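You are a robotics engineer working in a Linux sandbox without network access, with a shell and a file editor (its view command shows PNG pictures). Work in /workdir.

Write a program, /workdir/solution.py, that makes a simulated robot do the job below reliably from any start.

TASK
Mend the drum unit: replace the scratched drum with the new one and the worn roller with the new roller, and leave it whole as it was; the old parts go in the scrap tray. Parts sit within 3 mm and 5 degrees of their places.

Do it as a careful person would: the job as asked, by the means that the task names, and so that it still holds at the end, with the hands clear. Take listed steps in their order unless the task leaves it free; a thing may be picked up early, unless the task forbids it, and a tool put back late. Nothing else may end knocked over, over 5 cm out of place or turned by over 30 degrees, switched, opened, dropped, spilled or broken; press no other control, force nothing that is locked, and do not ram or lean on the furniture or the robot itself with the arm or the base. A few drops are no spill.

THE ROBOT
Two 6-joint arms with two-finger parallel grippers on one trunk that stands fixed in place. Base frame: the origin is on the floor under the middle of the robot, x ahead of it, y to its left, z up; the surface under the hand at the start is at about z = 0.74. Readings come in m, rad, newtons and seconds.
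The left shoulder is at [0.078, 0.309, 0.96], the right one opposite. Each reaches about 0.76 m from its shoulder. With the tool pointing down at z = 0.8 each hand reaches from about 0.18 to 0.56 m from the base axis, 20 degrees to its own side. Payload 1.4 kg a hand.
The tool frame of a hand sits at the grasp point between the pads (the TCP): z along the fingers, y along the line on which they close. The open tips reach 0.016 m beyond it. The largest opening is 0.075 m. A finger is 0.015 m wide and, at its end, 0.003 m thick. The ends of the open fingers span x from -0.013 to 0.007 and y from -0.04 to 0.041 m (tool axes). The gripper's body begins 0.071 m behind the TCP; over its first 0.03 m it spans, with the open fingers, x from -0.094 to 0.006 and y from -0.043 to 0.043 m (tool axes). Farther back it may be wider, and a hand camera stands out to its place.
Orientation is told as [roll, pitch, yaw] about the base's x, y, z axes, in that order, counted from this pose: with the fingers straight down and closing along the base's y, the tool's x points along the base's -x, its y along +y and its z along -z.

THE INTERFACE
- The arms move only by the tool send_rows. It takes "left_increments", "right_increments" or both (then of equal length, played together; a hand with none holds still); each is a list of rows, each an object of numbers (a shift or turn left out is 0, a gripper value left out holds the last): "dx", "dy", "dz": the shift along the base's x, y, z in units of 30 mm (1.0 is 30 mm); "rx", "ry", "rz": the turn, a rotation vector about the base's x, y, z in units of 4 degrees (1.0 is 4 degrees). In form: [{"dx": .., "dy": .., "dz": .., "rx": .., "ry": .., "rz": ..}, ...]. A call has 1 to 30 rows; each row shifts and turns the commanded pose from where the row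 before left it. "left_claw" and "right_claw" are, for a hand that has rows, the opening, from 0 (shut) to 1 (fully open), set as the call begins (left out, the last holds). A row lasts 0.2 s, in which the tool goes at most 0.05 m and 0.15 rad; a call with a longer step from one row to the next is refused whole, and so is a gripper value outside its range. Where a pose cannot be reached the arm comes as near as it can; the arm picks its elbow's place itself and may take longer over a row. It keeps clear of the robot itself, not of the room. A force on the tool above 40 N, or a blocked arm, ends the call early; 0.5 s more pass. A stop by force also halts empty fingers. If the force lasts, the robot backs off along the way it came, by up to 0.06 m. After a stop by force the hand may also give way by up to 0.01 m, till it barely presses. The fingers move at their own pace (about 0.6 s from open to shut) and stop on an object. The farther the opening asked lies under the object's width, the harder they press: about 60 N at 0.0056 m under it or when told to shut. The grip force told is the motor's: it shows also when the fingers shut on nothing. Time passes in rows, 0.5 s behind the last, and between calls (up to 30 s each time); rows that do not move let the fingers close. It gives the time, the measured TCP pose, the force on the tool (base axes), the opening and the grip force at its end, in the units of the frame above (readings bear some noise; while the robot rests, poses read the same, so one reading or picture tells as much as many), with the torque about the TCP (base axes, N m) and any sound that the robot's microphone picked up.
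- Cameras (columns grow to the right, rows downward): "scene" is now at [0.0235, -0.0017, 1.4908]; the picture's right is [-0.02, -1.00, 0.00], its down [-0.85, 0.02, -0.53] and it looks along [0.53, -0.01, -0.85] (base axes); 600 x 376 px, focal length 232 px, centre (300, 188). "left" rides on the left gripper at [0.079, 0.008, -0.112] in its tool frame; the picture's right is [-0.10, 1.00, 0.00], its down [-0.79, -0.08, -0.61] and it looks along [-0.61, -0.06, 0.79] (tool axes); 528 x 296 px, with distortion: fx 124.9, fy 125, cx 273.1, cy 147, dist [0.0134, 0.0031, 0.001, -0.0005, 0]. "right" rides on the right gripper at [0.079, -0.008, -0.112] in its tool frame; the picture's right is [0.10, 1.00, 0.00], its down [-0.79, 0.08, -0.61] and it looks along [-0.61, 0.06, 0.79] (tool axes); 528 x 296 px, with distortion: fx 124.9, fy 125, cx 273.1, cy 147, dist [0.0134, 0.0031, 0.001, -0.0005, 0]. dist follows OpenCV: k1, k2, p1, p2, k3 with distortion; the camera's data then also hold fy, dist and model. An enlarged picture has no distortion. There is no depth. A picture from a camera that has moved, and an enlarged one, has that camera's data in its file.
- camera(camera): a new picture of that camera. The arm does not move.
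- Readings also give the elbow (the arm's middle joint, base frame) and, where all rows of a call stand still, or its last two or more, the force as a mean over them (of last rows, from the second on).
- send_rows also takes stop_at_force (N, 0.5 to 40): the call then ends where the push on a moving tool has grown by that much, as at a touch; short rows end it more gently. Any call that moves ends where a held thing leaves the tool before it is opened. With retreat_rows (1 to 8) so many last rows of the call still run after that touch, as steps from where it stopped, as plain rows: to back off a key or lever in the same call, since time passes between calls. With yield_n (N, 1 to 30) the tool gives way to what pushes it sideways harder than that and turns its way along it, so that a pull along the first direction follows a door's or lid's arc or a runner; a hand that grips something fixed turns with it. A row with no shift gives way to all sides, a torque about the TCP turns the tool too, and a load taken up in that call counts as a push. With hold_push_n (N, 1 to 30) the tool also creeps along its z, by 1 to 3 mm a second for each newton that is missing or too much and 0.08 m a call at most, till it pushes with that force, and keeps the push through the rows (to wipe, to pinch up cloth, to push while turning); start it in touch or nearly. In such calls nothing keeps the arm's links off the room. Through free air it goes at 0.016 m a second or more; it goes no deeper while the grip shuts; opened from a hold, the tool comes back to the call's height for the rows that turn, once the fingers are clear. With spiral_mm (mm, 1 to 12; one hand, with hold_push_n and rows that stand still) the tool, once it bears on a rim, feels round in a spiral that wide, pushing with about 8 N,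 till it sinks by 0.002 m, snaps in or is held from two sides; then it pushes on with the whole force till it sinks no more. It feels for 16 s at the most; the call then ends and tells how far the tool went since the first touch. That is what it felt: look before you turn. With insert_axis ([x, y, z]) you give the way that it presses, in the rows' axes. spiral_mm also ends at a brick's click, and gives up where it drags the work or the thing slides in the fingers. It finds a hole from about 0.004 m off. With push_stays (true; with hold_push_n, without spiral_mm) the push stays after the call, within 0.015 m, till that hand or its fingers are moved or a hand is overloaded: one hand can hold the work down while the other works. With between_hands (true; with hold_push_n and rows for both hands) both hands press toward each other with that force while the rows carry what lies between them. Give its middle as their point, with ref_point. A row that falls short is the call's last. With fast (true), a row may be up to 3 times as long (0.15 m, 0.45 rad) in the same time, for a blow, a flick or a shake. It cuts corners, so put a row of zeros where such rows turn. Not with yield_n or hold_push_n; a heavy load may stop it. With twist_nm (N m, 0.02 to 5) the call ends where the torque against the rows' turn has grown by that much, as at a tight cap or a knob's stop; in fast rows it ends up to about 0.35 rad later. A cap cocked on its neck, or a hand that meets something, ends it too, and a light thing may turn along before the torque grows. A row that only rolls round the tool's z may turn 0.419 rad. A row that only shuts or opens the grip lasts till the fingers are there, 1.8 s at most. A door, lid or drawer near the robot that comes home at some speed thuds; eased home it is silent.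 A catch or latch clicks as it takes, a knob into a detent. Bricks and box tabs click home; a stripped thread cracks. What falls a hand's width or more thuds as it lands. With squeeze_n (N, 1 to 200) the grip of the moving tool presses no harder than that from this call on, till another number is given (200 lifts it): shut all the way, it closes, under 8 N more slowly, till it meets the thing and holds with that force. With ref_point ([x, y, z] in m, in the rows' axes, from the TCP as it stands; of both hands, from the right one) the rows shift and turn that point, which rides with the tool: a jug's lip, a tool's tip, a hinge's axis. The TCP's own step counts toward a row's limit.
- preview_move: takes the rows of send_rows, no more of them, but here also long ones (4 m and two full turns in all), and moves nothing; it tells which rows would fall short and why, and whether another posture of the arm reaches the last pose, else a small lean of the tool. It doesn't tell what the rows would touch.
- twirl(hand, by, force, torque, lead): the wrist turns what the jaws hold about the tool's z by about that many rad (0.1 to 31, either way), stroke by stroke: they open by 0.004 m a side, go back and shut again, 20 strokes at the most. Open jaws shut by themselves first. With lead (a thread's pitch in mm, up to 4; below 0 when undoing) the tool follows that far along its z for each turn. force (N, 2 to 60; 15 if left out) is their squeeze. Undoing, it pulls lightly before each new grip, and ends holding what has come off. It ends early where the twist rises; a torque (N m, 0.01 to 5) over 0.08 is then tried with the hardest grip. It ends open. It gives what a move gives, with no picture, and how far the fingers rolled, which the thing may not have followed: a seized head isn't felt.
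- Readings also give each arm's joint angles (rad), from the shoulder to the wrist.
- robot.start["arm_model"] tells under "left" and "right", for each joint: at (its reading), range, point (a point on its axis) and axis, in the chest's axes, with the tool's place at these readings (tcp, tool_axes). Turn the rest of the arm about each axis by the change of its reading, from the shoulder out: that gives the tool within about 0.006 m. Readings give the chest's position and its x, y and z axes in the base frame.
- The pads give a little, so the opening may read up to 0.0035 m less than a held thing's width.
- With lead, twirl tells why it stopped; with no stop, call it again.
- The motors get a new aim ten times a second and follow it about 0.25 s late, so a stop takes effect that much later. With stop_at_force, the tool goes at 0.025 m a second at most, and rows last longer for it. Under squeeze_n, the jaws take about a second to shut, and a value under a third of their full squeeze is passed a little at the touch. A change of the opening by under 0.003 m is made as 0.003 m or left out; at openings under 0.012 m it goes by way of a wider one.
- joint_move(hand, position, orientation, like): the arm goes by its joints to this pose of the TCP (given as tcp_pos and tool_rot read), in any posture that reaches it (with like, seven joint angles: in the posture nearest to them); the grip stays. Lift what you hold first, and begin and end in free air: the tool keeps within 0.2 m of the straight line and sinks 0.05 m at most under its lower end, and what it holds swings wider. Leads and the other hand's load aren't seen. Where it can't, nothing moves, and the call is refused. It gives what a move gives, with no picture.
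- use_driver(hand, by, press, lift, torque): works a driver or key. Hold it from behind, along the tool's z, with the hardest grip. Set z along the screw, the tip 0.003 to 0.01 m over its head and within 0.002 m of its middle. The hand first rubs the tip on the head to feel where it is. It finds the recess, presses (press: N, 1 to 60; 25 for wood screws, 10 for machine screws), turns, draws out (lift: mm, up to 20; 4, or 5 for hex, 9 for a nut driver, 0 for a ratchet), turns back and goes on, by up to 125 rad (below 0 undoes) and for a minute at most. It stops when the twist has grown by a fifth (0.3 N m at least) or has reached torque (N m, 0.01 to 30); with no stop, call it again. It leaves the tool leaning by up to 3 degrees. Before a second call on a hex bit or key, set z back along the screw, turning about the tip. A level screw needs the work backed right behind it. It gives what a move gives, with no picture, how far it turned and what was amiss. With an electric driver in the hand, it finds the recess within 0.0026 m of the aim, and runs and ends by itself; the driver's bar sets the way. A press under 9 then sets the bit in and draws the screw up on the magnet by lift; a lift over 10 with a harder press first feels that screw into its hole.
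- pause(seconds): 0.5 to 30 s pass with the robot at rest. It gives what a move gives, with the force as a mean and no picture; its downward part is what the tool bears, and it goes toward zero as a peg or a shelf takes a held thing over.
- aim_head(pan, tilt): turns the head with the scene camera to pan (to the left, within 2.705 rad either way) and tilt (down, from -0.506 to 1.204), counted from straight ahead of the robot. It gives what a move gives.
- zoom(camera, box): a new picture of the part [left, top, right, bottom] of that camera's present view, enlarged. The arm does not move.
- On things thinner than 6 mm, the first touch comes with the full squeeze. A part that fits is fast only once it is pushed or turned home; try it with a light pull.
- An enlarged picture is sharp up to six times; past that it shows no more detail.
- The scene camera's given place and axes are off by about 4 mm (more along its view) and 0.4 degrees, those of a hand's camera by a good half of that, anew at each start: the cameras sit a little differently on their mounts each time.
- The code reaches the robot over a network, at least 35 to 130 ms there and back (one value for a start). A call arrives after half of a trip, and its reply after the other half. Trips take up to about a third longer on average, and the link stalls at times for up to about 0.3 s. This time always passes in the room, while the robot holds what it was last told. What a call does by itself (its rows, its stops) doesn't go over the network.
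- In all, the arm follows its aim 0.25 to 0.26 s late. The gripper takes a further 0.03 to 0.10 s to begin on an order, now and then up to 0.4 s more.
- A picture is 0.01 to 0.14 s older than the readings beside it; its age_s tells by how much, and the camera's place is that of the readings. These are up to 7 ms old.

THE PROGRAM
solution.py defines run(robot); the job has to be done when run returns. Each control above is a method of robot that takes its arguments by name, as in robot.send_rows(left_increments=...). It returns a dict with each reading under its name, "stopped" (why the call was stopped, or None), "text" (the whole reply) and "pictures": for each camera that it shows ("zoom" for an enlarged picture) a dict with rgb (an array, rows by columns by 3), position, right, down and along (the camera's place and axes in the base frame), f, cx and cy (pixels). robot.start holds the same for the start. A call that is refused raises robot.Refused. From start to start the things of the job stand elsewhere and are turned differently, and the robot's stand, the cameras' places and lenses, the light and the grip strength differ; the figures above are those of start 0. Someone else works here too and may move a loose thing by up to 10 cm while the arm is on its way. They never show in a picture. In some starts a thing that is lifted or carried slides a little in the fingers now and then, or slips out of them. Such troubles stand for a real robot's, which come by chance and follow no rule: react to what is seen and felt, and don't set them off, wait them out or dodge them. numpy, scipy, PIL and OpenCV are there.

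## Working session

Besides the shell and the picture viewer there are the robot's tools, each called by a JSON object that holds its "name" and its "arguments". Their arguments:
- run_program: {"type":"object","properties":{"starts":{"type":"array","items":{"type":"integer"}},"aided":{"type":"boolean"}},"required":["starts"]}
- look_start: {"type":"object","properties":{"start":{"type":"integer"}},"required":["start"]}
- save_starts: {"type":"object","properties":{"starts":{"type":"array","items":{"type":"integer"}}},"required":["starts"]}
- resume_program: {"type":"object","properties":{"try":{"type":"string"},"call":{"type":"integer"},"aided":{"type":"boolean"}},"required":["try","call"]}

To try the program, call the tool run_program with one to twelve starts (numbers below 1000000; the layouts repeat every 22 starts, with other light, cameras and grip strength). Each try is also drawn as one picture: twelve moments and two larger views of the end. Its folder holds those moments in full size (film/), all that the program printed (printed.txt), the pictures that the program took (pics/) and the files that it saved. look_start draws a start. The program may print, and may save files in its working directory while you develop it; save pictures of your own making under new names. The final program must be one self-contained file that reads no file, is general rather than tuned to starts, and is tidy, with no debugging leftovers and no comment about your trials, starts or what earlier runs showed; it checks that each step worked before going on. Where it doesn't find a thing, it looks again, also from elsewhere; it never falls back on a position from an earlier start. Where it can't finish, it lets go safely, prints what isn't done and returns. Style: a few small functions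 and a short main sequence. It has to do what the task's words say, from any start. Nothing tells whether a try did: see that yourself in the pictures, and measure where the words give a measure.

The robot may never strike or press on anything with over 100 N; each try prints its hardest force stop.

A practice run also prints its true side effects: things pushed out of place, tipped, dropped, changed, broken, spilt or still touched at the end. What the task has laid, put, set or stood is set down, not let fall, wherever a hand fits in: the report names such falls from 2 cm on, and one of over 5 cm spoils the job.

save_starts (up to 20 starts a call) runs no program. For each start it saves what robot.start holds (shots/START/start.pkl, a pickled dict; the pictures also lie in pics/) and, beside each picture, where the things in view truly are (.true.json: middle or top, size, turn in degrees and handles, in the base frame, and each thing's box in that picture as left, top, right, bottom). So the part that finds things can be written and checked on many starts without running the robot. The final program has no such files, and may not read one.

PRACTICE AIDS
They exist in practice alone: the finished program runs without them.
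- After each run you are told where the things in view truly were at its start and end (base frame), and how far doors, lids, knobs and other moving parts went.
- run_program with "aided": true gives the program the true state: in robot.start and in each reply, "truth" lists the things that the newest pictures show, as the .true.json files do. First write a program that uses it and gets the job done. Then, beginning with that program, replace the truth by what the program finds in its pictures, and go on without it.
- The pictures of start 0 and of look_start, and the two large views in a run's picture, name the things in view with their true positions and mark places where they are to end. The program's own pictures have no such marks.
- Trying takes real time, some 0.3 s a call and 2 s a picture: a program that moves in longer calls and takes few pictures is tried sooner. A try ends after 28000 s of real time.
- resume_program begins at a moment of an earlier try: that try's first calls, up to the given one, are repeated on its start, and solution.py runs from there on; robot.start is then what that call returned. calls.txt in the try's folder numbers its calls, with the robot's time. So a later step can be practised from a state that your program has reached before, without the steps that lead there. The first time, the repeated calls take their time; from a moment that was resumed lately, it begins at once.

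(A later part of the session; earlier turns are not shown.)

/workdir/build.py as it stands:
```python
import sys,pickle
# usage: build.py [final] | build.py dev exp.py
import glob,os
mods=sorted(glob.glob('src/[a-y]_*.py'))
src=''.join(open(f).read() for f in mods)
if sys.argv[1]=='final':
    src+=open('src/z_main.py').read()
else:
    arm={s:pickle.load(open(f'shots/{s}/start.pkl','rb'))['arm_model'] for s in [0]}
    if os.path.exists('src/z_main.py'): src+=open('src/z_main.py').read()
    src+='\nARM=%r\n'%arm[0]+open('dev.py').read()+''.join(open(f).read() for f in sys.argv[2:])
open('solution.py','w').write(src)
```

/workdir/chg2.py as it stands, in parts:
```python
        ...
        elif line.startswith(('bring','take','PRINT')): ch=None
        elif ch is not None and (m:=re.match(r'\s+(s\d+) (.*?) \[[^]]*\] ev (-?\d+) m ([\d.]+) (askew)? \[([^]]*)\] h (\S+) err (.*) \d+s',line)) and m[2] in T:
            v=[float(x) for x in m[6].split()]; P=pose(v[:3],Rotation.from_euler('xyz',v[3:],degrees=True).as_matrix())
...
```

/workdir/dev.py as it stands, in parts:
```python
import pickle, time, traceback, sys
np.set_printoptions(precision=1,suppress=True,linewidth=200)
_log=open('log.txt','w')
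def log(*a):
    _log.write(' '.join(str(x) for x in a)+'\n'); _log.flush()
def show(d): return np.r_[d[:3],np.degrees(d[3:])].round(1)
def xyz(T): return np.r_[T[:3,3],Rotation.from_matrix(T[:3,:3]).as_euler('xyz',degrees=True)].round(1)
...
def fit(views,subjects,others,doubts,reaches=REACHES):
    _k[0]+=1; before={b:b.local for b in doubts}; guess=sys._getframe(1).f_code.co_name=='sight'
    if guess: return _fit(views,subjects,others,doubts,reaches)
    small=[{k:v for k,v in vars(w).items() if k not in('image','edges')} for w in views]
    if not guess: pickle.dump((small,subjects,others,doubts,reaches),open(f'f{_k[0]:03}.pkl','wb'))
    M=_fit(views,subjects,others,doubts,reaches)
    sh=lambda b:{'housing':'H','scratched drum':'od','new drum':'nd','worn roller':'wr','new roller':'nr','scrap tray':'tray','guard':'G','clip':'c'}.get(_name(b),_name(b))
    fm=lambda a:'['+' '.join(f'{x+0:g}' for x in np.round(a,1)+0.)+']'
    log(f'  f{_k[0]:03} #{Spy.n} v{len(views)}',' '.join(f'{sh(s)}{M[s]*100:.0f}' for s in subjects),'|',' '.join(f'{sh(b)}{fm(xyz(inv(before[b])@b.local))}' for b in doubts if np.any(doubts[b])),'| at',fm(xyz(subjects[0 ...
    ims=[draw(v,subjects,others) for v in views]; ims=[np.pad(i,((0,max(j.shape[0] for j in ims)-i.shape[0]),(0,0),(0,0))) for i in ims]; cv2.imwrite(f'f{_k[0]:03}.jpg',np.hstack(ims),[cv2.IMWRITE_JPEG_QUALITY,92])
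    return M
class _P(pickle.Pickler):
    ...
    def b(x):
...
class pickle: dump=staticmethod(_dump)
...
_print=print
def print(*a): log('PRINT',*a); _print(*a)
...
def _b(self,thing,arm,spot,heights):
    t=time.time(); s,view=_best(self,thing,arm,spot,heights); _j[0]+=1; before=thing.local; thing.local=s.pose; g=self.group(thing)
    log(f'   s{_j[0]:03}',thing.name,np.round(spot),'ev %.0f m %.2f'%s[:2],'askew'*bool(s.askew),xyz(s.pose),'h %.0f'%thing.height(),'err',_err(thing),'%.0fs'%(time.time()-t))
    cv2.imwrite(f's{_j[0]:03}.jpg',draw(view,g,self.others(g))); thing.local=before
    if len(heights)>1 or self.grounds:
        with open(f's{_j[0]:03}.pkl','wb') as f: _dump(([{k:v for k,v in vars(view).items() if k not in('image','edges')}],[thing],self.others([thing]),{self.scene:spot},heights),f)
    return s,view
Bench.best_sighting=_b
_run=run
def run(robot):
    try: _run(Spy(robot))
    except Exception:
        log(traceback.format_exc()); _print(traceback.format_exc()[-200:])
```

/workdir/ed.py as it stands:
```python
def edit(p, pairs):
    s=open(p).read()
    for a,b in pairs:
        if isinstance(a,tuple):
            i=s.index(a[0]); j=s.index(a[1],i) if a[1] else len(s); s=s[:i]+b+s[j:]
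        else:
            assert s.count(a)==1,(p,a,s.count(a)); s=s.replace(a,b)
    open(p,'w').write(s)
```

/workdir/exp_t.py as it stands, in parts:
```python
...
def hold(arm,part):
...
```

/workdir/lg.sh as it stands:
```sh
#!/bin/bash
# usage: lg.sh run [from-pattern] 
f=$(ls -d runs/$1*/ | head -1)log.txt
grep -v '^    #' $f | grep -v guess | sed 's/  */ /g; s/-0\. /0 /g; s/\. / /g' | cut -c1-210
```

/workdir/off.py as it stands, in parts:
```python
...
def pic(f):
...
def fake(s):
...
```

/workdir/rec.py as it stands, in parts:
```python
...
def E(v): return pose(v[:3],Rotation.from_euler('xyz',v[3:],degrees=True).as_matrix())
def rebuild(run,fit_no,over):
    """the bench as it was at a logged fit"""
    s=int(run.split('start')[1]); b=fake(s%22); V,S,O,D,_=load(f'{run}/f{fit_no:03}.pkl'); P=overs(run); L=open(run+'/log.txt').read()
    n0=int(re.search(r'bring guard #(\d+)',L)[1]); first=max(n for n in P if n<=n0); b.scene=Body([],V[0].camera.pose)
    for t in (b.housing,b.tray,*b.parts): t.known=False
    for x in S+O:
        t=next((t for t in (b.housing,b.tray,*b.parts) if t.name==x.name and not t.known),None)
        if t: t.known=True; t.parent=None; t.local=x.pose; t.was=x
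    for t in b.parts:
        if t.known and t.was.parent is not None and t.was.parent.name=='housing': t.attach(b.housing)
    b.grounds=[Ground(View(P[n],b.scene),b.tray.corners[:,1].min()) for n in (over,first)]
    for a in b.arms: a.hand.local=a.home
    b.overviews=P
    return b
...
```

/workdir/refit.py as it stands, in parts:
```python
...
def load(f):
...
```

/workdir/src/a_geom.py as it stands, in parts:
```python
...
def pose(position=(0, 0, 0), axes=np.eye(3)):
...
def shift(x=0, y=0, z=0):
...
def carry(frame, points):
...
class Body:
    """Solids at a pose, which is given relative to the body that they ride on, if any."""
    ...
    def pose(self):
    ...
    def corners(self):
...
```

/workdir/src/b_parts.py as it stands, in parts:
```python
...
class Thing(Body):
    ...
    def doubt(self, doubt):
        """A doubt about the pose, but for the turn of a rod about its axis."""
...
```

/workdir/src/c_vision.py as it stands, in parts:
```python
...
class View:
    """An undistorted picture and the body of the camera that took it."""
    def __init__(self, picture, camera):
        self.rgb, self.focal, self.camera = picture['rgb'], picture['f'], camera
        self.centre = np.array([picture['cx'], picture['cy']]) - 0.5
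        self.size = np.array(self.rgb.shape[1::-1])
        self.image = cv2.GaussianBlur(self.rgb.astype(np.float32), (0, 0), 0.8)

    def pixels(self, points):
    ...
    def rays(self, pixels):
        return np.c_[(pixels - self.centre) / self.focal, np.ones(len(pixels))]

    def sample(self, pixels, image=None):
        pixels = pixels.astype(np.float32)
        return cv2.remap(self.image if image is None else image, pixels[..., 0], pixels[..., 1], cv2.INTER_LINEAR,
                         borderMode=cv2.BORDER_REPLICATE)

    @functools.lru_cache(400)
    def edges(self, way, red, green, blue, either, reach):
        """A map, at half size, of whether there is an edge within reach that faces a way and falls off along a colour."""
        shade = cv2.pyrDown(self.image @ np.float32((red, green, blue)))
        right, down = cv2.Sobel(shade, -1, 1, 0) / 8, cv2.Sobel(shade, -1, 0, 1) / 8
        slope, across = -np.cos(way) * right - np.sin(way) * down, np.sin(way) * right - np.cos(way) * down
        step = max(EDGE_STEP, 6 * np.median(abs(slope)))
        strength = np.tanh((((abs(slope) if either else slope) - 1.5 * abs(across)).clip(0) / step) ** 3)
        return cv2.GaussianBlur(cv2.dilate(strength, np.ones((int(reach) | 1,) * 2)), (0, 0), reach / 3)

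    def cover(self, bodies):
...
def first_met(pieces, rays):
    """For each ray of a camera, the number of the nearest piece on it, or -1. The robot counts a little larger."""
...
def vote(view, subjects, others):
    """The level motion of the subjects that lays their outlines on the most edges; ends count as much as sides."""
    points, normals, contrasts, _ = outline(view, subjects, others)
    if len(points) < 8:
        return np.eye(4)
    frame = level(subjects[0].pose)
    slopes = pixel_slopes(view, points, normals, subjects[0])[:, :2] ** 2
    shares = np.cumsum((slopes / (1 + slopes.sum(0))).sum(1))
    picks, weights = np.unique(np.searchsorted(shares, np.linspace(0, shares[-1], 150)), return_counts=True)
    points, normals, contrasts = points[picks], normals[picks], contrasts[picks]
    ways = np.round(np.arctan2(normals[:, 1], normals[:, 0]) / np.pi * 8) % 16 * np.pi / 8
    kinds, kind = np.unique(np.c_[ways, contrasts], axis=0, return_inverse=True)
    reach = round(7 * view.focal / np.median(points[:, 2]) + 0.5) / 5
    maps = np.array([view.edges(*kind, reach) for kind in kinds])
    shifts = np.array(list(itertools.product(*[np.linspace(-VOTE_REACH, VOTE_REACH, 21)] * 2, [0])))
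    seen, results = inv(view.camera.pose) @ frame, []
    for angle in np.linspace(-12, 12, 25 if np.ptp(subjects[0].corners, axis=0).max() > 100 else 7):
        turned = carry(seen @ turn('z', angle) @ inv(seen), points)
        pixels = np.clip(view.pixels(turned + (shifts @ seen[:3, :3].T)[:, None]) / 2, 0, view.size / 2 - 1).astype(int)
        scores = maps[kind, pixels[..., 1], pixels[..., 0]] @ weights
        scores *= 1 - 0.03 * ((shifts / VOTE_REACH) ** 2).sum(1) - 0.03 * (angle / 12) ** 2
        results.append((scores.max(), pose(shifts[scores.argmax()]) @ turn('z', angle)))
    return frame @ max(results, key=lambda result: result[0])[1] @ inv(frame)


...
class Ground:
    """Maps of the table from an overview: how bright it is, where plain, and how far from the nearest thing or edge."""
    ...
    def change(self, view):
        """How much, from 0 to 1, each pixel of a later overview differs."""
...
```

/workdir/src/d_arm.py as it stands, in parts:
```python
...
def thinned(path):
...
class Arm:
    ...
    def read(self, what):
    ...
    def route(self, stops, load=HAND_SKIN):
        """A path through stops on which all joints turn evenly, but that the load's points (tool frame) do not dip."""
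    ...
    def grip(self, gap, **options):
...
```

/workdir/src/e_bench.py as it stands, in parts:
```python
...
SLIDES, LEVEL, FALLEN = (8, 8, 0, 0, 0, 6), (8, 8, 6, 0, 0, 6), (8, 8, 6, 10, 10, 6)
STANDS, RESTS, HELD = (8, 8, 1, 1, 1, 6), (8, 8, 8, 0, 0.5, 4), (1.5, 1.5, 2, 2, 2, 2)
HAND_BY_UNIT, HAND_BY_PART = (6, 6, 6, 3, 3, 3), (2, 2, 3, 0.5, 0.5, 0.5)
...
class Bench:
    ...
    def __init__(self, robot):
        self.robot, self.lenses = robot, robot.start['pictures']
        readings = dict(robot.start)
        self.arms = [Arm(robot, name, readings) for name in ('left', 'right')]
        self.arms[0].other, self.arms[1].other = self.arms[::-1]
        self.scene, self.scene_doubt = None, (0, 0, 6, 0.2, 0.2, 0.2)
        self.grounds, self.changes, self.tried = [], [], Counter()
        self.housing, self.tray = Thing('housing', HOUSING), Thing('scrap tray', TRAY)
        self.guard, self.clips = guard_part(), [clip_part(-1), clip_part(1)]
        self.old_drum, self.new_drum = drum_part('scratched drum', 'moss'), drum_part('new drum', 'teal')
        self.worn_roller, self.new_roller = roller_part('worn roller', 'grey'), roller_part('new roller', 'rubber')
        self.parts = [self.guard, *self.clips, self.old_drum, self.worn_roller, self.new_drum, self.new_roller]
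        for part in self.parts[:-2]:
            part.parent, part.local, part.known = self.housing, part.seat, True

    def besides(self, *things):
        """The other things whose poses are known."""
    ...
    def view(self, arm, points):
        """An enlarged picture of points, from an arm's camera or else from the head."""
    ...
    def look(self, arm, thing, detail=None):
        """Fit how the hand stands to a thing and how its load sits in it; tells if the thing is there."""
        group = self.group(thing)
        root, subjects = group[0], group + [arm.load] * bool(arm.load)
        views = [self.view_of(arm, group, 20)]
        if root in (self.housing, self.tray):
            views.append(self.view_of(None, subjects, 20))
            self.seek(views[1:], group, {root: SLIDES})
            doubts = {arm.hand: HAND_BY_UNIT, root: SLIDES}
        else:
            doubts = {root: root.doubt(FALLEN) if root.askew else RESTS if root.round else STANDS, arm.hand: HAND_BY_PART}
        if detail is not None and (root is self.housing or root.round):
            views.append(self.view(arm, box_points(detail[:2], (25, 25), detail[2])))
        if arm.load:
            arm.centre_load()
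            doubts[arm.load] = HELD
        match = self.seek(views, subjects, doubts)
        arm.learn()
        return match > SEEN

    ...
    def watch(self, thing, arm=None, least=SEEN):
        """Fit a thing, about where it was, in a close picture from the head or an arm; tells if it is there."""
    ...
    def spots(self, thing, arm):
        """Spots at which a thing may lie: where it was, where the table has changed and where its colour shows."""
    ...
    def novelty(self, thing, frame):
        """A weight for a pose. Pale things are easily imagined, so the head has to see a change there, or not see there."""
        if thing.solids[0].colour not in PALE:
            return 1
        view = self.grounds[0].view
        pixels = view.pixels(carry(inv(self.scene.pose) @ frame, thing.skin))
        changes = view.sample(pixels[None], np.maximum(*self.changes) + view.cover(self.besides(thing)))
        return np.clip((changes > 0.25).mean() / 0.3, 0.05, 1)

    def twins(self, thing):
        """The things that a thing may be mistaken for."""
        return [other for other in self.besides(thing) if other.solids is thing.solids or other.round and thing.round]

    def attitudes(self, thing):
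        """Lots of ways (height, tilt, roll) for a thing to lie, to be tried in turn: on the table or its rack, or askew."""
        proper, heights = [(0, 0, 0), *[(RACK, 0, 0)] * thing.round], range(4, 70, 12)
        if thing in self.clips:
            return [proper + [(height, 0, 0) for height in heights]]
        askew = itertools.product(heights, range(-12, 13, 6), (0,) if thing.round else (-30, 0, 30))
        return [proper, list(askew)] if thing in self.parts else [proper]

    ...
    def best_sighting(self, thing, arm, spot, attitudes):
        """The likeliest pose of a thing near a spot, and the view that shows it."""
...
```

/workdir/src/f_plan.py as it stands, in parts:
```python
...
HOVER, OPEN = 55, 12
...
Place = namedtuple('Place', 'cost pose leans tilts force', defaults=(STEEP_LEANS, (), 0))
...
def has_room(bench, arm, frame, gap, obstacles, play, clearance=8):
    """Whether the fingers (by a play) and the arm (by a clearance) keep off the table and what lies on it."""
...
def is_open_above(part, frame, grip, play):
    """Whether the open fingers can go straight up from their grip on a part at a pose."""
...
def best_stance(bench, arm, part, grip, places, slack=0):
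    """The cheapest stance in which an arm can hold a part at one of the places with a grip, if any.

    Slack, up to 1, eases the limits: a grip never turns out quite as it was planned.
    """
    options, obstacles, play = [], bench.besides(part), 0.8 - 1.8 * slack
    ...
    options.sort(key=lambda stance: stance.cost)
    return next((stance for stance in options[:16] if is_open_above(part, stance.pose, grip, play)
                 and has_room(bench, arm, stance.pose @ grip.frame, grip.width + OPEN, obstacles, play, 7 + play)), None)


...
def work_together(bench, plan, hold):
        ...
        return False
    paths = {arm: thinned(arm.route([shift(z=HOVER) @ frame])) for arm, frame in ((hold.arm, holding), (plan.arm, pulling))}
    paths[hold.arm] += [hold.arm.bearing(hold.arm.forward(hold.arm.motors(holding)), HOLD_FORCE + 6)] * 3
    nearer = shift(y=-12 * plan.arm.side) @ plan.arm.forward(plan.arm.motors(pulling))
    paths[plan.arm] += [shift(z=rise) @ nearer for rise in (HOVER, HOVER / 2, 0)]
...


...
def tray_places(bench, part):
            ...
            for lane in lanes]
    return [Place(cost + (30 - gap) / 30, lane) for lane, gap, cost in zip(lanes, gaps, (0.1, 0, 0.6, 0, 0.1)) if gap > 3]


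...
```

```bash
cd /workdir && cat > e.py <<'EOF'
from ed import edit
edit('src/c_vision.py',[
('"""A map, at half size, of whether there is an edge within reach that faces a way and falls off along a colour."""',
 '"""A half-size map of whether an edge within reach faces a way and falls off along a colour."""')])
edit('src/e_bench.py',[
('''            doubts = {root: root.doubt(FALLEN) if root.askew else RESTS if root.round else STANDS, arm.hand: HAND_BY_PART}
''','''            doubt = root.doubt(FALLEN) if root.askew else RESTS if root.round else STANDS
            doubts = {root: doubt, arm.hand: HAND_BY_PART}
'''),
('"""A weight for a pose. Pale things are easily imagined, so the head has to see a change there, or not see there."""',
 '"""A weight for a pose. Pale things are easily imagined, so the head must see a change there, if it can."""'),
('"""Lots of ways (height, tilt, roll) for a thing to lie, to be tried in turn: on the table or its rack, or askew."""',
 '"""Lots of ways (height, tilt, roll) for a thing to lie, to be tried in turn: flat, then askew."""'),
])
edit('src/f_plan.py',[
('''    return next((stance for stance in options[:16] if is_open_above(part, stance.pose, grip, play)
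                 and has_room(bench, arm, stance.pose @ grip.frame, grip.width + OPEN, obstacles, play, 7 + play)), None)
''','''    for stance in options[:16]:
        if (is_open_above(part, stance.pose, grip, play)
                and has_room(bench, arm, stance.pose @ grip.frame, grip.width + OPEN, obstacles, play, 7 + play)):
            return stance
    return None
'''),
('''    paths = {arm: thinned(arm.route([shift(z=HOVER) @ frame])) for arm, frame in ((hold.arm, holding), (plan.arm, pulling))}
''','''    paths = {arm: thinned(arm.route([shift(z=HOVER) @ frame]))
             for arm, frame in ((hold.arm, holding), (plan.arm, pulling))}
'''),
('''    return [Place(cost + (30 - gap) / 30, lane) for lane, gap, cost in zip(lanes, gaps, (0.1, 0, 0.6, 0, 0.1)) if gap > 3]
''','''    costs = 0.1, 0, 0.6, 0, 0.1
    return [Place(cost + (30 - gap) / 30, lane) for lane, gap, cost in zip(lanes, gaps, costs) if gap > 3]
'''),
])
edit('dev.py',[("_run=run\n","import resource\n_run=run\n"),("        log(traceback.format_exc()); _print(traceback.format_exc()[-200:])","        log(traceback.format_exc()); _print(traceback.format_exc()[-200:])\n    log('PRINT peak MB',resource.getrusage(resource.RUSAGE_SELF).ru_maxrss//1024,'cpu',round(time.process_time()))")])
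EOF
python3 e.py; awk 'length>120 {print FILENAME":"FNR": "length}' src/*.py
cat > t54.py <<'EOF'
from rec import *
import resource
C=[c for c in pickle.load(open('spotcases.pkl','rb')) if c['run'].endswith('54')]
c=C[0]; b=fake(10); b.scene=Body([],c['cam'])
for t in (b.housing,b.tray,*b.parts): t.known=False
for n,P in c['things'][1:]:
    t=next((t for t in (b.housing,b.tray,*b.parts) if t.name==n and not t.known),None)
    if t: t.known=True; t.parent=None; t.local=P
w=b.worn_roller; w.parent=None; w.local=c['things'][0][1]
b.grounds=[Ground(View(p,b.scene),b.tray.corners[:,1].min()) for p in c['pics'][1:]]
for a in b.arms: a.hand.local=a.home
Z=[pic(p[:-4]) for p in sorted(glob.glob(c['run']+'/pics/*_zoom.png'))]; Z=[z for z in Z if z['rgb'].shape[0]==376]
b.overview=lambda arm=None:View(c['pics'][0],b.scene)
print(np.round(b.spots(w,None)))
for s in (33,32,24,71):
    V,S,O,D,H=load(c['run']+f'/s{s:03}.pkl'); spot=list(D.values())[0]; v=V[0]; v.camera=b.scene; b.view_of=lambda *a:v
    t=time.time(); f,_=b.best_sighting(w,None,spot,H); print(s,f.weight,f.match,xyz(f.pose),b.novelty(w,f.pose),time.time()-t,resource.getrusage(0).ru_maxrss//1024,View.edges.cache_info())
print(b.watch(w))
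EOF
timeout 500 python3 t54.py
```

```text
[[ 538. -195.  -11.]
 [ 476.   24.  138.]
 [ 568. -103.  153.]
 [ 513.  -58.  138.]
 [ 491.  -26.  165.]
 [ 499.  -59.  138.]
 [ 561. -101.  150.]
 [ 400.    2.  156.]
 [ 626. -126.  165.]
 [ 265. -112.   81.]
 [ 522. -117.  174.]
 [ 506. -112.  174.]
 [ 525.  521.    0.]
 [ 498.   28.  165.]
 [ 483.   95.  153.]]
33 57.844157240697164 0.5618752639727813 [498.4 504.6 773.9   0.   11.9   8.4] 0.23065476190476192 3.820202112197876 232 CacheInfo(hits=402, misses=32, maxsize=400, currsize=32)
32 40.28222052108545 0.6367383868255176 [ 495.5 -102.8  774.2   -0.   -11.6  168.7] 1.0 4.243951320648193 259 CacheInfo(hits=917, misses=82, maxsize=400, currsize=82)
24 24.921796286336697 0.6450774108100412 [501.8  35.3 762.   -0.   -5.9 142. ] 1.0 4.461132764816284 300 CacheInfo(hits=1631, misses=157, maxsize=400, currsize=157)
71 53.88953873513071 0.7261987615265735 [489.3 -57.5 786.2  -0.   -5.4 149.4] 1.0 3.4816927909851074 312 CacheInfo(hits=2122, misses=194, maxsize=400, currsize=194)
False
```

```bash
cd /workdir && cat > e.py <<'EOF'
from ed import edit
edit('src/e_bench.py',[
(('''        view = self.grounds[0].view
        pixels = view.pixels(''','''    def twins('''),
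'''        view = self.grounds[0].view
        pixels = view.pixels(carry(inv(self.scene.pose) @ frame, 0.9 * thing.skin + 0.1 * thing.centre))
        changed = view.sample(pixels[None], np.maximum(*self.changes))[0] > 0.25
        pieces = view.pieces([Body(thing.solids, frame), *self.besides(thing)])
        hidden = first_met(pieces, view.rays(pixels)) >= len(thing.solids)
        return np.clip((changed | hidden).mean() / 0.4, 0.05, 1)

''')])
EOF
python3 e.py; timeout 500 python3 t54.py | tail -5; cat > nov.py <<'EOF'
from rec import *
C=pickle.load(open('spotcases.pkl','rb'))
for c in C:
    if c['name']=='new roller': continue
    b=fake(10); b.scene=Body([],c['cam'])
    for t in (b.housing,b.tray,*b.parts): t.known=False
    for n,P in c['things'][1:]:
        t=next((t for t in (b.housing,b.tray,*b.parts) if t.name==n and not t.known),None)
        if t: t.known=True; t.parent=None; t.local=P
    w=next(t for t in b.parts if t.name==c['name'] and not t.known)
    b.grounds=[Ground(View(p,b.scene),-999) for p in c['pics'][1:]]; v=View(c['pics'][0],b.scene); b.changes=[g.change(v) for g in b.grounds]
    L=open(c['run']+'/log.txt').read(); L=L[L.index(f"None #{c['n']} "):].split('\n')[1:]; out=[]
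    for line in L:
        if line.startswith(('bring','take','PRINT')) or ' None #' in line: break
        if m:=re.match(r'\s+(s\d+) (.*?) \[[^]]*\] ev (-?\d+) m ([\d.]+) (askew)? \[([^]]*)\] h (\S+) err (.*) \d+s',line):
            P=E([float(x) for x in m[6].split()]); e=None if m[8]=='None' else np.array([float(x) for x in m[8].strip('[] ').split()])
            if int(m[3])>5: out.append('%s%s:%.2f'%('T' if e is not None and norm(e[:2])<20 else 'f',m[3],b.novelty(w,P)))
    print(c['run'][5:],c['name'],c['n'],*out)
EOF
timeout 400 python3 nov.py
```

```text
33 57.844157240697164 0.5618752639727813 [498.4 504.6 773.9   0.   11.9   8.4] 0.1841517857142857 4.10008692741394 232 CacheInfo(hits=402, misses=32, maxsize=400, currsize=32)
32 40.28222052108545 0.6367383868255176 [ 495.5 -102.8  774.2   -0.   -11.6  168.7] 1.0 4.39000129699707 259 CacheInfo(hits=917, misses=82, maxsize=400, currsize=82)
24 24.921796286336697 0.6450774108100412 [501.8  35.3 762.   -0.   -5.9 142. ] 1.0 3.935565710067749 300 CacheInfo(hits=1631, misses=157, maxsize=400, currsize=157)
71 53.88953873513071 0.7261987615265735 [489.3 -57.5 786.2  -0.   -5.4 149.4] 1.0 3.8091533184051514 313 CacheInfo(hits=2122, misses=194, maxsize=400, currsize=194)
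False
040_start14 clip 155 f24:1.00 T28:1.00
040_start14 clip 177 T19:1.00 T25:1.00
040_start14 clip 243 T29:1.00 T29:1.00
040_start18 clip 151 f10:1.00 T37:1.00 T34:1.00
040_start18 worn roller 333 T83:1.00 T78:1.00 f49:1.00 f26:0.05 T93:1.00 f68:1.00 T82:1.00
040_start18 clip 594 T32:1.00 T29:1.00
042_start38 clip 413 T29:0.92 T27:0.92
042_start46 clip 593 T30:1.00 T36:1.00
043_start45 clip 152 f11:1.00 T27:1.00 T31:1.00
043_start45 clip 189 T27:1.00 T30:1.00
043_start48 clip 155 f9:1.00 T33:1.00 T39:1.00
043_start50 clip 139 T28:1.00 T29:1.00
043_start50 clip 178 T16:1.00 T22:1.00 T25:1.00
043_start50 clip 604 T21:1.00 T22:1.00
043_start51 worn roller 306 f109:1.00 f104:1.00 f35:1.00 f102:1.00 f52:1.00 f52:1.00 f8:0.54 T113:1.00 f41:1.00 f11:1.00 T95:1.00
043_start52 clip 150 f10:1.00 T29:1.00 T29:1.00
043_start52 clip 669 f7:1.00 T21:1.00 T20:1.00
043_start52 clip 704 T24:1.00 T26:1.00 f14:1.00 f15:1.00 f7:1.00
043_start53 worn roller 316 f46:1.00 f52:1.00 f15:0.05 f6:1.00 f16:1.00 T92:1.00 f20:1.00 T59:1.00 T98:1.00 f33:1.00 f34:1.00 T102:1.00
043_start54 worn roller 298 f11:1.00 f10:1.00 f38:0.17 f25:1.00 f16:1.00 f27:1.00 f40:1.00 f58:0.18 f7:1.00 f18:1.00 f41:0.05 f14:0.05 f28:0.85 f46:0.05 f16:0.11 f39:0.05 f23:0.11 f31:0.83 f42:0.05 f21:0.09
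043_start54 worn roller 371 f10:0.15 f29:0.92 f23:0.70 f20:0.61 f13:1.00 f45:0.27 T46:1.00 f16:0.45 f14:1.00 f30:0.95 f22:0.59 f29:0.15 f33:1.00 f43:1.00 f7:1.00 f60:0.35 T54:1.00
043_start55 clip 166 T34:1.00 T37:1.00
043_start55 clip 207 T29:1.00 T37:1.00
043_start55 clip 677 T37:1.00 T36:1.00
043_start55 clip 768 T22:1.00 T26:1.00
```

```bash
cd /workdir && sed -i 's/^SEED=2/SEED=3/' exp_t.py && python3 build.py dev exp_t.py && python3 -c "import ast;ast.parse(open('solution.py').read())" && free -m | head -2
```

```text
               total        used        free      shared  buff/cache   available
Mem:            3984         400        3193          13         658        3584
```

{"name": "run_program", "arguments": {"starts": [56,57,58,59,60,61,62,63,64,65,70,76], "aided": true}}

```text
start 56: the simulator could not run this start; take another

start 57: the program did not end by itself; ended at 542 s after 361 calls; force stops 0; side effects: none; picture: runs/044_start57/film.png
truly, at the start (base frame, m): drum housing middle [0.415, 0.021, 0.77], turned -117.0 degrees; new roller middle [0.48, 0.238, 0.758], turned 4.0 degrees; new drum middle [0.546, 0.017, 0.752], turned -88.0 degrees; drum guard middle [0.411, 0.023, 0.796], turned -117.0 degrees; bearing clip middle [0.455, 0.144, 0.802], turned -117.0 degrees; bearing clip middle [0.34, -0.084, 0.802], turned -117.0 degrees; scratched drum middle [0.398, 0.03, 0.784], turned -117.0 degrees; scrap top [0.555, -0.213, 0.744], turned -90.0 degrees; memory carton middle [0.275, 0.24, 0.748], turned -98.0 degrees; roller rest middle [0.478, 0.263, 0.752], turned 4.0 degrees; push pin middle [0.512, 0.355, 0.766], turned 90.0 degrees; memory card middle [0.435, 0.412, 0.761], turned -90.0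 degrees; memory card middle [0.47, 0.412, 0.761], turned -90.0 degrees; push pin middle [0.512, 0.393, 0.766], turned 90.0 degrees; push pin middle [0.512, 0.431, 0.766], turned 90.0 degrees; scrap tray middle [0.555, -0.213, 0.756], turned -90.0 degrees
truly, at the end (base frame, m): drum housing middle [0.415, 0.023, 0.77], turned -117.0 degrees; new roller middle [0.48, 0.238, 0.758], turned 4.0 degrees; new drum middle [0.546, 0.017, 0.752], turned -88.0 degrees; drum guard middle [0.329, 0.421, 0.761], turned -87.0 degrees; bearing clip middle [0.321, 0.099, 0.752], turned -117.0 degrees; bearing clip middle [0.482, -0.095, 0.752], turned -117.0 degrees; scratched drum middle [0.555, -0.235, 0.756], turned 179.0 degrees; worn roller middle [0.391, 0.016, 0.779], turned -117.0 degrees; scrap top [0.555, -0.213, 0.744], turned -90.0 degrees; memory carton middle [0.275, 0.24, 0.748], turned -98.0 degrees; roller rest middle [0.478, 0.263, 0.752], turned 4.0 degrees; scrap tray middle [0.555, -0.213, 0.756], turned -90.0 degrees; push pin middle [0.512, 0.355, 0.766], turned 90.0 degrees; push pin middle [0.512, 0.393, 0.766], turned 90.0 degrees; memory card middle [0.435, 0.412, 0.761], turned -90.0 degrees; memory card middle [0.47, 0.412, 0.761], turned -90.0 degrees
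guard: the guard slipped out
worn roller: the worn roller slipped out

start 58: the simulator could not run this start; take another

start 59: the simulator could not run this start; take another

start 60: the program ran to its end; ended at 1021 s after 595 calls; force stops 0; side effects: none; picture: runs/044_start60/film.png
truly, at the start (base frame, m): drum housing middle [0.507, 0.077, 0.77], turned -72.0 degrees; new roller middle [0.594, 0.276, 0.758], turned -15.0 degrees; new drum middle [0.606, 0.32, 0.764], turned -15.0 degrees; drum guard middle [0.503, 0.075, 0.796], turned -72.0 degrees; bearing clip middle [0.449, 0.192, 0.802], turned -72.0 degrees; bearing clip middle [0.529, -0.051, 0.802], turned -72.0 degrees; scratched drum middle [0.489, 0.071, 0.784], turned -72.0 degrees; scrap top [0.605, -0.163, 0.744], turned -90.0 degrees; memory carton middle [0.325, 0.29, 0.748], turned -98.0 degrees; memory card middle [0.485, 0.462, 0.761], turned -90.0 degrees; memory card middle [0.52, 0.462, 0.761], turned -90.0 degrees; push pin middle [0.562, 0.481, 0.766], turned 90.0 degrees; push pin middle [0.562, 0.519, 0.766], turned 90.0 degrees; push pin middle [0.562, 0.443, 0.766], turned 90.0 degrees; scrap tray middle [0.605, -0.163, 0.756], turned -90.0 degrees; push pin middle [0.562, 0.405, 0.766], turned 90.0 degrees
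truly, at the end (base frame, m): drum housing middle [0.504, 0.078, 0.77], turned -72.0 degrees; new roller middle [0.486, 0.072, 0.766], turned -72.0 degrees; new drum middle [0.577, 0.204, 0.752], turned -21.0 degrees; drum guard middle [0.499, 0.077, 0.796], turned -72.0 degrees; bearing clip middle [0.446, 0.194, 0.802], turned -72.0 degrees; bearing clip middle [0.524, -0.049, 0.802], turned -74.0 degrees; scratched drum middle [0.612, -0.188, 0.756], turned 180.0 degrees; worn roller middle [0.611, -0.132, 0.75], turned 180.0 degrees; scrap top [0.606, -0.163, 0.744], turned -90.0 degrees; memory carton middle [0.325, 0.29, 0.748], turned -98.0 degrees; memory card middle [0.485, 0.462, 0.761], turned -90.0 degrees; memory card middle [0.52, 0.462, 0.761], turned -90.0 degrees; push pin middle [0.562, 0.405, 0.766], turned 90.0 degrees; push pin middle [0.562, 0.443, 0.766], turned 90.0 degrees; push pin middle [0.562, 0.481, 0.766], turned 90.0 degrees; push pin middle [0.562, 0.519, 0.766], turned 90.0 degrees
guard: the guard slipped out
worn roller: the worn roller slipped out
new drum: the new drum slipped out
The drum unit is mended.

start 61: the simulator could not run this start; take another

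start 62: the simulator could not run this start; take another

start 63: the simulator could not run this start; take another

start 64: the simulator could not run this start; take another

start 65: the program ran to its end; ended at 1322 s after 720 calls; force stops 0; side effects: none; picture: runs/044_start65/film.png
truly, at the start (base frame, m): drum housing middle [0.488, 0.016, 0.77], turned -63.0 degrees; new roller middle [0.518, 0.232, 0.758], turned -4.0 degrees; new drum middle [0.521, 0.277, 0.764], turned -4.0 degrees; drum guard middle [0.484, 0.014, 0.796], turned -63.0 degrees; bearing clip middle [0.414, 0.122, 0.802], turned -63.0 degrees; bearing clip middle [0.528, -0.107, 0.802], turned -63.0 degrees; scratched drum middle [0.471, 0.008, 0.784], turned -63.0 degrees; scrap top [0.555, -0.213, 0.744], turned -90.0 degrees; memory carton middle [0.275, 0.24, 0.748], turned -98.0 degrees; roller rest middle [0.52, 0.257, 0.752], turned -4.0 degrees; push pin middle [0.512, 0.355, 0.766], turned 90.0 degrees; memory card middle [0.435, 0.412, 0.761], turned -90.0 degrees; memory card middle [0.47, 0.412, 0.761], turned -90.0 degrees; push pin middle [0.512, 0.393, 0.766], turned 90.0 degrees; scrap tray middle [0.555, -0.213, 0.756], turned -90.0 degrees; push pin middle [0.512, 0.431, 0.766], turned 90.0 degrees
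truly, at the end (base frame, m): drum housing middle [0.486, 0.018, 0.77], turned -63.0 degrees; new roller middle [0.47, 0.01, 0.766], turned -63.0 degrees; new drum middle [0.469, 0.009, 0.784], turned -63.0 degrees; drum guard middle [0.482, 0.016, 0.796], turned -64.0 degrees; bearing clip middle [0.412, 0.124, 0.802], turned -64.0 degrees; bearing clip middle [0.526, -0.105, 0.802], turned -63.0 degrees; scratched drum middle [0.559, -0.228, 0.756], turned 180.0 degrees; worn roller middle [0.557, -0.186, 0.75], turned 180.0 degrees; scrap top [0.555, -0.213, 0.744], turned -90.0 degrees; memory card middle [0.435, 0.412, 0.761], turned -90.0 degrees; memory carton middle [0.275, 0.24, 0.748], turned -98.0 degrees; memory card middle [0.47, 0.412, 0.761], turned -90.0 degrees; push pin middle [0.512, 0.431, 0.766], turned 90.0 degrees; push pin middle [0.512, 0.393, 0.766], turned 90.0 degrees; push pin middle [0.512, 0.469, 0.766], turned 90.0 degrees; push pin middle [0.512, 0.355, 0.766], turned 90.0 degrees
clip: the clip slipped out
solution.py:1010: UserWarning: Gimbal lock detected. Setting third angle to zero since it is not possible to uniquely determine all angles.
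  found, _ = self.best_sighting(thing, arm, spot, attitudes)
solution.py:873: UserWarning: Gimbal lock detected. Setting third angle to zero since it is not possible to uniquely determine all angles.
  match = fit(views, subjects, self.others(subjects), doubts, reaches)[subjects[0]]
new roller: the new roller slipped out
solution.py:1028: UserWarning: Gimbal lock detected. Setting third angle to zero since it is not possible to uniquely determine all angles.
  best, view = self.best_sighting(part, None, self.spot(part), [(0, 0, 0)])
solution.py:1692: UserWarning: Gimbal lock detected. Setting third angle to zero since it is not possible to uniquely determine all angles.
  if after: after(r,*a)
guard: the guard is lost from sight
guard: the guard slipped out
The drum unit is mended.

start 70: the simulator could not run this start; take another

start 76: the program ran to its end; ended at 970 s after 653 calls; force stops 0; side effects: none; picture: runs/044_start76/film.png
truly, at the start (base frame, m): drum housing middle [0.472, 0.044, 0.77], turned -40.0 degrees; new roller middle [0.546, 0.241, 0.758], turned -5.0 degrees; new drum middle [0.55, 0.286, 0.764], turned -5.0 degrees; drum guard middle [0.469, 0.041, 0.796], turned -40.0 degrees; bearing clip middle [0.362, 0.113, 0.802], turned -40.0 degrees; bearing clip middle [0.557, -0.053, 0.802], turned -40.0 degrees; scratched drum middle [0.46, 0.03, 0.784], turned -40.0 degrees; scrap top [0.536, -0.173, 0.744], turned 79.0 degrees; memory carton middle [0.275, 0.24, 0.748], turned -98.0 degrees; memory card middle [0.435, 0.412, 0.761], turned -90.0 degrees; push pin middle [0.512, 0.355, 0.766], turned 90.0 degrees; memory card middle [0.47, 0.412, 0.761], turned -90.0 degrees; scrap tray middle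 [0.536, -0.173, 0.756], turned 79.0 degrees; push pin middle [0.512, 0.393, 0.766], turned 90.0 degrees; roller rest middle [0.549, 0.266, 0.752], turned -5.0 degrees; push pin middle [0.512, 0.431, 0.766], turned 90.0 degrees
truly, at the end (base frame, m): drum housing middle [0.474, 0.04, 0.77], turned -40.0 degrees; new roller middle [0.461, 0.025, 0.766], turned -40.0 degrees; new drum middle [0.463, 0.025, 0.784], turned -40.0 degrees; drum guard middle [0.472, 0.036, 0.796], turned -40.0 degrees; bearing clip middle [0.364, 0.108, 0.802], turned -42.0 degrees; bearing clip middle [0.56, -0.057, 0.802], turned -38.0 degrees; scratched drum middle [0.54, -0.163, 0.756], turned -10.0 degrees; worn roller middle [0.531, -0.201, 0.75], turned -11.0 degrees; scrap top [0.537, -0.173, 0.744], turned 79.0 degrees; memory carton middle [0.275, 0.24, 0.748], turned -98.0 degrees; memory card middle [0.435, 0.412, 0.761], turned -90.0 degrees; memory card middle [0.47, 0.412, 0.761], turned -90.0 degrees; push pin middle [0.512, 0.393, 0.766], turned 90.0 degrees; push pin middle [0.512, 0.431, 0.766], turned 90.0 degrees; push pin middle [0.512, 0.355, 0.766], turned 90.0 degrees; push pin middle [0.512, 0.469, 0.766], turned 90.0 degrees
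guard: the guard slipped out
clip: the clip slipped out
worn roller: the worn roller slipped out
The drum unit is mended.
```

```bash
cd /workdir; free -m | head -2; for s in 56 57 58 59 60 61 62 63 64 65 70 76; do echo "== $s: $(ls runs/044_start$s 2>/dev/null | wc -l) files; $(tail -n1 runs/044_start$s/log.txt 2>/dev/null | cut -c1-150)"; ls -la --time-style=full-iso runs/044_start$s/log.txt 2>/dev/null| cut -c24-80; done; ls runs/044_start56 | head; dmesg 2>/dev/null | tail -5; ps aux --sort=-rss | head -5
```

```text
               total        used        free      shared  buff/cache   available
Mem:            3984         406        2818          13        1032        3578
== 56: 122 files;    misfit [0.1 0.  0. ] [ 0.1  0.   0.   0.1  0.  -0.1]
t 15557 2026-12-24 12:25:47.878018284 +0000 runs/044_star
== 57: 284 files;   f370 #360 v2 H90 | hand[1 2.6 1 -0.3 0.4 0] H[0 0 0 0 0 0] | at [414.3 17.9 740 -117] H-true[-0.5 -5.2 0 0]
t 35997 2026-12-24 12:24:26.898015324 +0000 runs/044_star
== 58: 156 files;    s011 clip [ 488. -149.  113.] ev 23 m 0.68  [ 503.9 -170.9  747.1  109.    90.     0. ] h 0 err [13.5  7.9 -4.9 13.1] 1954s
t 20647 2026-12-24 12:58:34.974090180 +0000 runs/044_star
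== 59: 78 files;    s013 guard [373.   4. -75.] ev -4 m 0.15 askew [376.8   5.5 812.6 -53.5  -1.6 105.8] h 39 err [-57.7 -12.2  39.5   0.8] 4359s
t 8774 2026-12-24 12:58:55.914090945 +0000 runs/044_start
== 60: 515 files; PRINT peak MB 1013 cpu 656
t 62019 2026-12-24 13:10:17.626115861 +0000 runs/044_star
== 61: 110 files;    s012 clip [428. 530.  56.] ev 20 m 0.59  [447.3 553.  754.   51.   -0.  135.2] h 0 err [-27.5 461.1 -51.2   5.2] 1952s
t 14353 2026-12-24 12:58:44.958090545 +0000 runs/044_star
== 62: 236 files;    truth [('scratched drum', [0.468, 0.003, 0.78], -125.0, 60)]
t 30272 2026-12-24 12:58:37.662090278 +0000 runs/044_star
== 63: 122 files;    s008 clip [353. 539.  56.] ev -1 m 0.27 askew [371.6 495.  806.6  48.6   3.8  38.5] h 52 err [-111.9  362.8    1.2  -10.5] 193s
t 15067 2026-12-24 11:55:48.105952504 +0000 runs/044_star
== 64: 323 files;    truth [('bearing clip', [0.365, 0.338, 0.752], -82.0, 0), ('bearing clip', [0.319, -0.109, 0.752], -82.0, 0)]
t 43077 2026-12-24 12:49:26.854070146 +0000 runs/044_star
== 65: 577 files; PRINT peak MB 891 cpu 871
t 74777 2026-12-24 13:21:44.694882422 +0000 runs/044_star
== 70: 317 files;    truth [('new drum', [0.581, 0.264, 0.762], -26.0, 121)]
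t 42546 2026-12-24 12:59:05.622091300 +0000 runs/044_star
== 76: 572 files; PRINT peak MB 400 cpu 616
t 70467 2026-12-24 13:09:26.314113986 +0000 runs/044_star
f003.jpg
f003.pkl
f006.jpg
f006.pkl
f009.jpg
f009.pkl
f012.jpg
f012.pkl
f013.jpg
f013.pkl
USER       PID %CPU %MEM    VSZ   RSS TTY      STAT START   TIME COMMAND
root         1  0.6  0.3  67648 14796 ?        S<Ll Dec23   6:47 /process_api --firecracker-init --addr 0.0.0.0:2024 --max-ws-buffer-size 32768 --block-local-connections --log-vsock-port 5002 --control-vsock-port 5001 --listen-vsock-port 2024 --tcp-readiness-only --auth-required
agent    21368  0.0  0.1   7112  4228 ?        R    13:24   0:00 ps aux --sort=-rss
agent      446  0.0  0.0   6116  3352 ?        Ss   Dec23   0:01 bash /dev/fd/3
```

```bash
cd /workdir && ./lg.sh 044_start60 | grep -n -A14 "DROP new drum" | cut -c1-200; ./lg.sh 044_start57 | tail -32 | cut -c1-170
```

```text
252:DROP new drum [608.9 285.1 847 0.1 0.6 -21.1]
253-PRINT new drum: the new drum slipped out
254- f961 #450 v1 H88 nr62 | H[0.1 -0.1 0 0 0 0] | at [514.9 73.2 740 -72.2] H-true[10.2 -2.8 0 -0.2]
255- f962 #451 v1 H88 nr62 | H[0 0 0 0 0 0] | at [514.9 73.2 740 -72.2] H-true[10.2 -2.7 0 -0.2]
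256- f963 #452 v1 nd21 | nd[-0.9 0.3 0.2 0 0 0] | at [496.9 68.3 784.2 -72.1] nd-true[-80.1 -134.7 32.2 38.9]
257- misfit [0.9 0.4 0.3] [-0.9 0.3 0.2 0 0 0 ]
258-bring clip #452
259- f964 #453 v1 H74 nd13 nr33 | H[0 0 0 0 0 0] | at [514.9 73.2 740 -72.1] H-true[10.1 -2.7 0 -0.1]
260- f965 #454 v1 H74 nd14 nr33 | H[0 0 0 0 0 0] | at [514.9 73.2 740 -72.1] H-true[10.1 -2.7 0 -0.1]
261- f966 #455 v1 c86 | c[0 0 0 0 0 0.4] | at [383.7 398 757.6 -72.4] c-true[10.7 -3 0.5 -0.4]
262- s051 clip [384 398 -72.] ev 29 m 0.83 [383.7 398.1 757.6 0 0 -72.4] h 0 err [10.7 -2.9 0.5 -0.4] 6s
263-take left clip #457
264- f1057 #460 v1 c86 | c[-2.7 -0.9 -0.1 0.1 0.1 0.2] hand[-0.2 0.1 -0.6 0 0 0] | at [382 400.3 757.5 -72.1] c-true[9.1 -0.7 0.4 -0.1]
265- f1058 #462 v1 c89 | c[-0.2 -0.5 0 0 -0.1 -0.1] hand[0 0 -0.4 0 0 0] | at [381.5 400.3 757.5 -72.2] c-true[8.5 -0.7 0.4 -0.2]
266- grip [ 0.2 0 14.6 0 -5 0 ] 24.2
 f301 #317 v3 H85 wr55 | hand[-0.3 -0.9 0.4 0 0.3 0] H[0 0 0 0 0 0] | at [414.1 17.8 740 -117.1] H-true[-0.6 -5.3 0 -0.1]
 grip [-38.6 0 12 0 -10 0 ] 12
set_down right worn roller scrap tray #327
DROP worn roller [398.1 26.2 839.2 0.1 0.4 62.9]
PRINT worn roller: the worn roller slipped out
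 f302 #334 v1 H87 | H[0.1 0.1 0 0 0 0.1] | at [414.2 17.7 740 -117] H-true[-0.6 -5.4 0 0]
 f303 #335 v1 H87 | H[0 0 0 0 0 0] | at [414.1 17.7 740 -117] H-true[-0.6 -5.4 0 0]
 f304 #336 v1 tray89 | tray[0 0 0 0 0 0] | at [554.8 -218.8 740 -0.1]
 f305 #337 v1 wr0 | wr[0 0.7 0.3 0 -0.3 0.6] | at [397.9 26 766.3 -116.4] wr-true[6.9 10 -12.7 0.6]
 search worn roller None #338 [[398, 26, 63], [395, 2, 75], [378, -51, 81], [428, 83, 78], [469, 116, 42], [351, 21, 63], [623, -271, 0], [331, -27, 69], [523, -272, 174]
 truth [('worn roller', [0.391, 0.016, 0.779], -117.0, 21)]
 s009 worn roller [398 26 63.] ev 74 m 0.48 [403.5 11.5 755.2 0 0 68.6] h 9 err [ 12.5 -4.5 -23.8 5.6] 5s
 s010 worn roller [395 2 75.] ev 83 m 0.56 [404.5 4.6 747.9 0 0 68.6] h 2 err [ 13.5 -11.4 -31.1 5.6] 3s
 s011 worn roller [378 -51 81.] ev 36 m 0.14 [383.4 -35.7 758.2 0 0 68.6] h 12 err [ -7.6 -51.7 -20.8 5.6] 2s
 s012 worn roller [428 83 78.] ev -1 m 0.29 [441.6 109.6 746 0 0 73.1] h 0 err [ 50.6 93.6 -33 10.1] 3s
 s013 worn roller [469 116 42.] ev -14 m 0.11 [484.1 137.5 746 0 0 54.3] h 0 err [ 93.1 121.5 -33 -8.7] 3s
 s014 worn roller [351 21 63.] ev -2 m 0.35 [365 12.1 747 0 0 66.7] h 1 err [-26 -3.9 -32 3.7] 3s
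 s015 worn roller [ 623 -271 0.] ev -0 m 0.00 [ 613.2 -242.9 746 0 0 -2 ] h 0 err None 2s
 s016 worn roller [331 -27 69.] ev -6 m 0.11 [342.7 -16.9 758.9 0 0 63 ] h 13 err [-48.3 -32.9 -20.1 0 ] 3s
 s017 worn roller [ 523 -272 174.] ev 12 m 0.34 [ 520.6 -289.9 746 0 0 179.9] h 0 err [ 129.6 -305.9 -33 26.9] 3s
 s018 worn roller [ 563 -271 0.] ev 0 m 0.00 [ 563 -243 746 0 0 -1.] h 0 err [ 172 -259 -33 26.] 2s
 s019 worn roller [ 504 -268 174.] ev -0 m 0.11 [ 520.1 -243.3 746.1 0 0 -176.9] h 0 err [ 129.1 -259.3 -32.9 30.1] 2s
 s020 worn roller [276 398 93.] ev 15 m 0.22 [302.8 420.1 746 0 0 92.9] h 0 err None 3s
 s021 worn roller [ 549 -213 0.] ev -0 m 0.00 [ 565.8 -241 746 0 0 -2 ] h 0 err [ 174.8 -257 -33 25 ] 3s
 s022 worn roller [ 585 -271 0.] ev 0 m 0.00 [ 562.6 -243 746 0 0 0 ] h 0 err None 2s
 s023 worn roller [439 54 63.] ev 44 m 0.15 [410.7 34.2 758.3 0 0 68.6] h 12 err [ 19.7 18.2 -20.7 5.6] 2s
 s024 worn roller [466 103 57.] ev 3 m 0.35 [450.9 121.2 746.8 0 0 68.7] h 1 err [ 59.9 105.2 -32.2 5.7] 2s
 s025 worn roller [398 26 63.] ev 123 m 0.83 askew [393 10.6 774.7 0 11.9 62.7] h 5 err [ 2 -5.4 -4.3 -0.3] 19s
 f368 #356 v1 wr81 | wr[0 0.1 0.2 0 0.1 0] | at [393 10.7 774.8 62.7] wr-true[2 -5.3 -4.2 -0.3]
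look_round worn roller #356
 f369 #360 v1 H79 | H[-0.2 0 0 0 0 0] | at [414.3 17.9 740 -117] H-true[-0.5 -5.2 0 0]
 f370 #360 v2 H90 | hand[1 2.6 1 -0.3 0.4 0] H[0 0 0 0 0 0] | at [414.3 17.9 740 -117] H-true[-0.5 -5.2 0 0]
```

```bash
cd /workdir && cat > e.py <<'EOF'
from ed import edit
edit('src/c_vision.py',[
("        self.image = cv2.GaussianBlur(self.rgb.astype(np.float32), (0, 0), 0.8)\n","        self.image, self.maps = cv2.GaussianBlur(self.rgb.astype(np.float32), (0, 0), 0.8), {}\n"),
("    @functools.lru_cache(400)\n",""),
("        return cv2.GaussianBlur(cv2.dilate(strength, np.ones((int(reach) | 1,) * 2)), (0, 0), reach / 3)\n",
 "        return cv2.GaussianBlur(cv2.dilate(np.uint8(255 * strength), np.ones((int(reach) | 1,) * 2)), (0, 0), reach / 3)\n"),
('''    kinds, kind = np.unique(np.c_[ways, contrasts], axis=0, return_inverse=True)
    reach = round(7 * view.focal / np.median(points[:, 2]) + 0.5) / 5
    maps = np.array([view.edges(*kind, reach) for kind in kinds])
''','''    reach = round(7 * view.focal / np.median(points[:, 2]) + 0.5) / 5
    kinds, kind = np.unique(np.c_[ways, contrasts], axis=0, return_inverse=True)
    keys = [(*row, reach) for row in kinds.tolist()]
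    view.maps.update({key: view.edges(*key) for key in keys if key not in view.maps})
    maps = np.array([view.maps[key] for key in keys])
'''),
("        scores = maps[kind, pixels[..., 1], pixels[..., 0]] @ weights\n","        scores = maps[kind, pixels[..., 1], pixels[..., 0]] @ (weights / 255)\n"),
])
edit('dev.py',[("if k not in('image','edges')} for w in views","if k not in('image','maps')} for w in views"),("if k not in('image','edges')}],","if k not in('image','maps')}],"),
("def log(*a):\n","import resource\n_peak=[0]\ndef log(*a):\n    m=resource.getrusage(0).ru_maxrss//1024\n    if m>_peak[0]+25: _peak[0]=m; _log.write(f'MEM {m}\\n')\n"),
("np.set_printoptions(","import warnings; warnings.filterwarnings('ignore','Gimbal')\nnp.set_printoptions(")])
EOF
python3 e.py; cat > seatset.py <<'EOF'
from off import *
import re
out=[]
for run in sorted(glob.glob('runs/04[0-4]_*')):
    if not glob.glob(run+'/log.txt'): continue
    L=open(run+'/log.txt').read(); seen={}
    for m in re.finditer(r'  f(\d+) #\d+ v1 (H\d+[^|]*)\| H\[',L):
        names=tuple(re.sub(r'\d','',x) for x in m[2].split())
        if 'G' in names or int(re.match(r'H(\d+)',m[2])[1])<76: continue
        seen.setdefault(names,[]).append(int(m[1]))
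    for names,fs in seen.items():
        for f in fs[::-1]:
            V,S,O,D,R=load(f'{run}/f{f:03}.pkl')
            if V[0].rgb.shape[0]==376 and len(D)==2: out.append((run,f,names)); break
pickle.dump(out,open('seatset.pkl','wb')); print(len(out),Counter(o[2] for o in out))
EOF
timeout 550 python3 seatset.py
```

```text
262 Counter({('H', 'c', 'c', 'od', 'wr'): 36, ('H', 'c', 'od', 'wr'): 35, ('H', 'wr'): 31, ('H', 'od', 'wr'): 30, ('H',): 30, ('H', 'nr'): 28, ('H', 'nd', 'nr'): 24, ('H', 'c', 'nd', 'nr'): 24, ('H', 'c', 'c', 'nd', 'nr'): 24})
```

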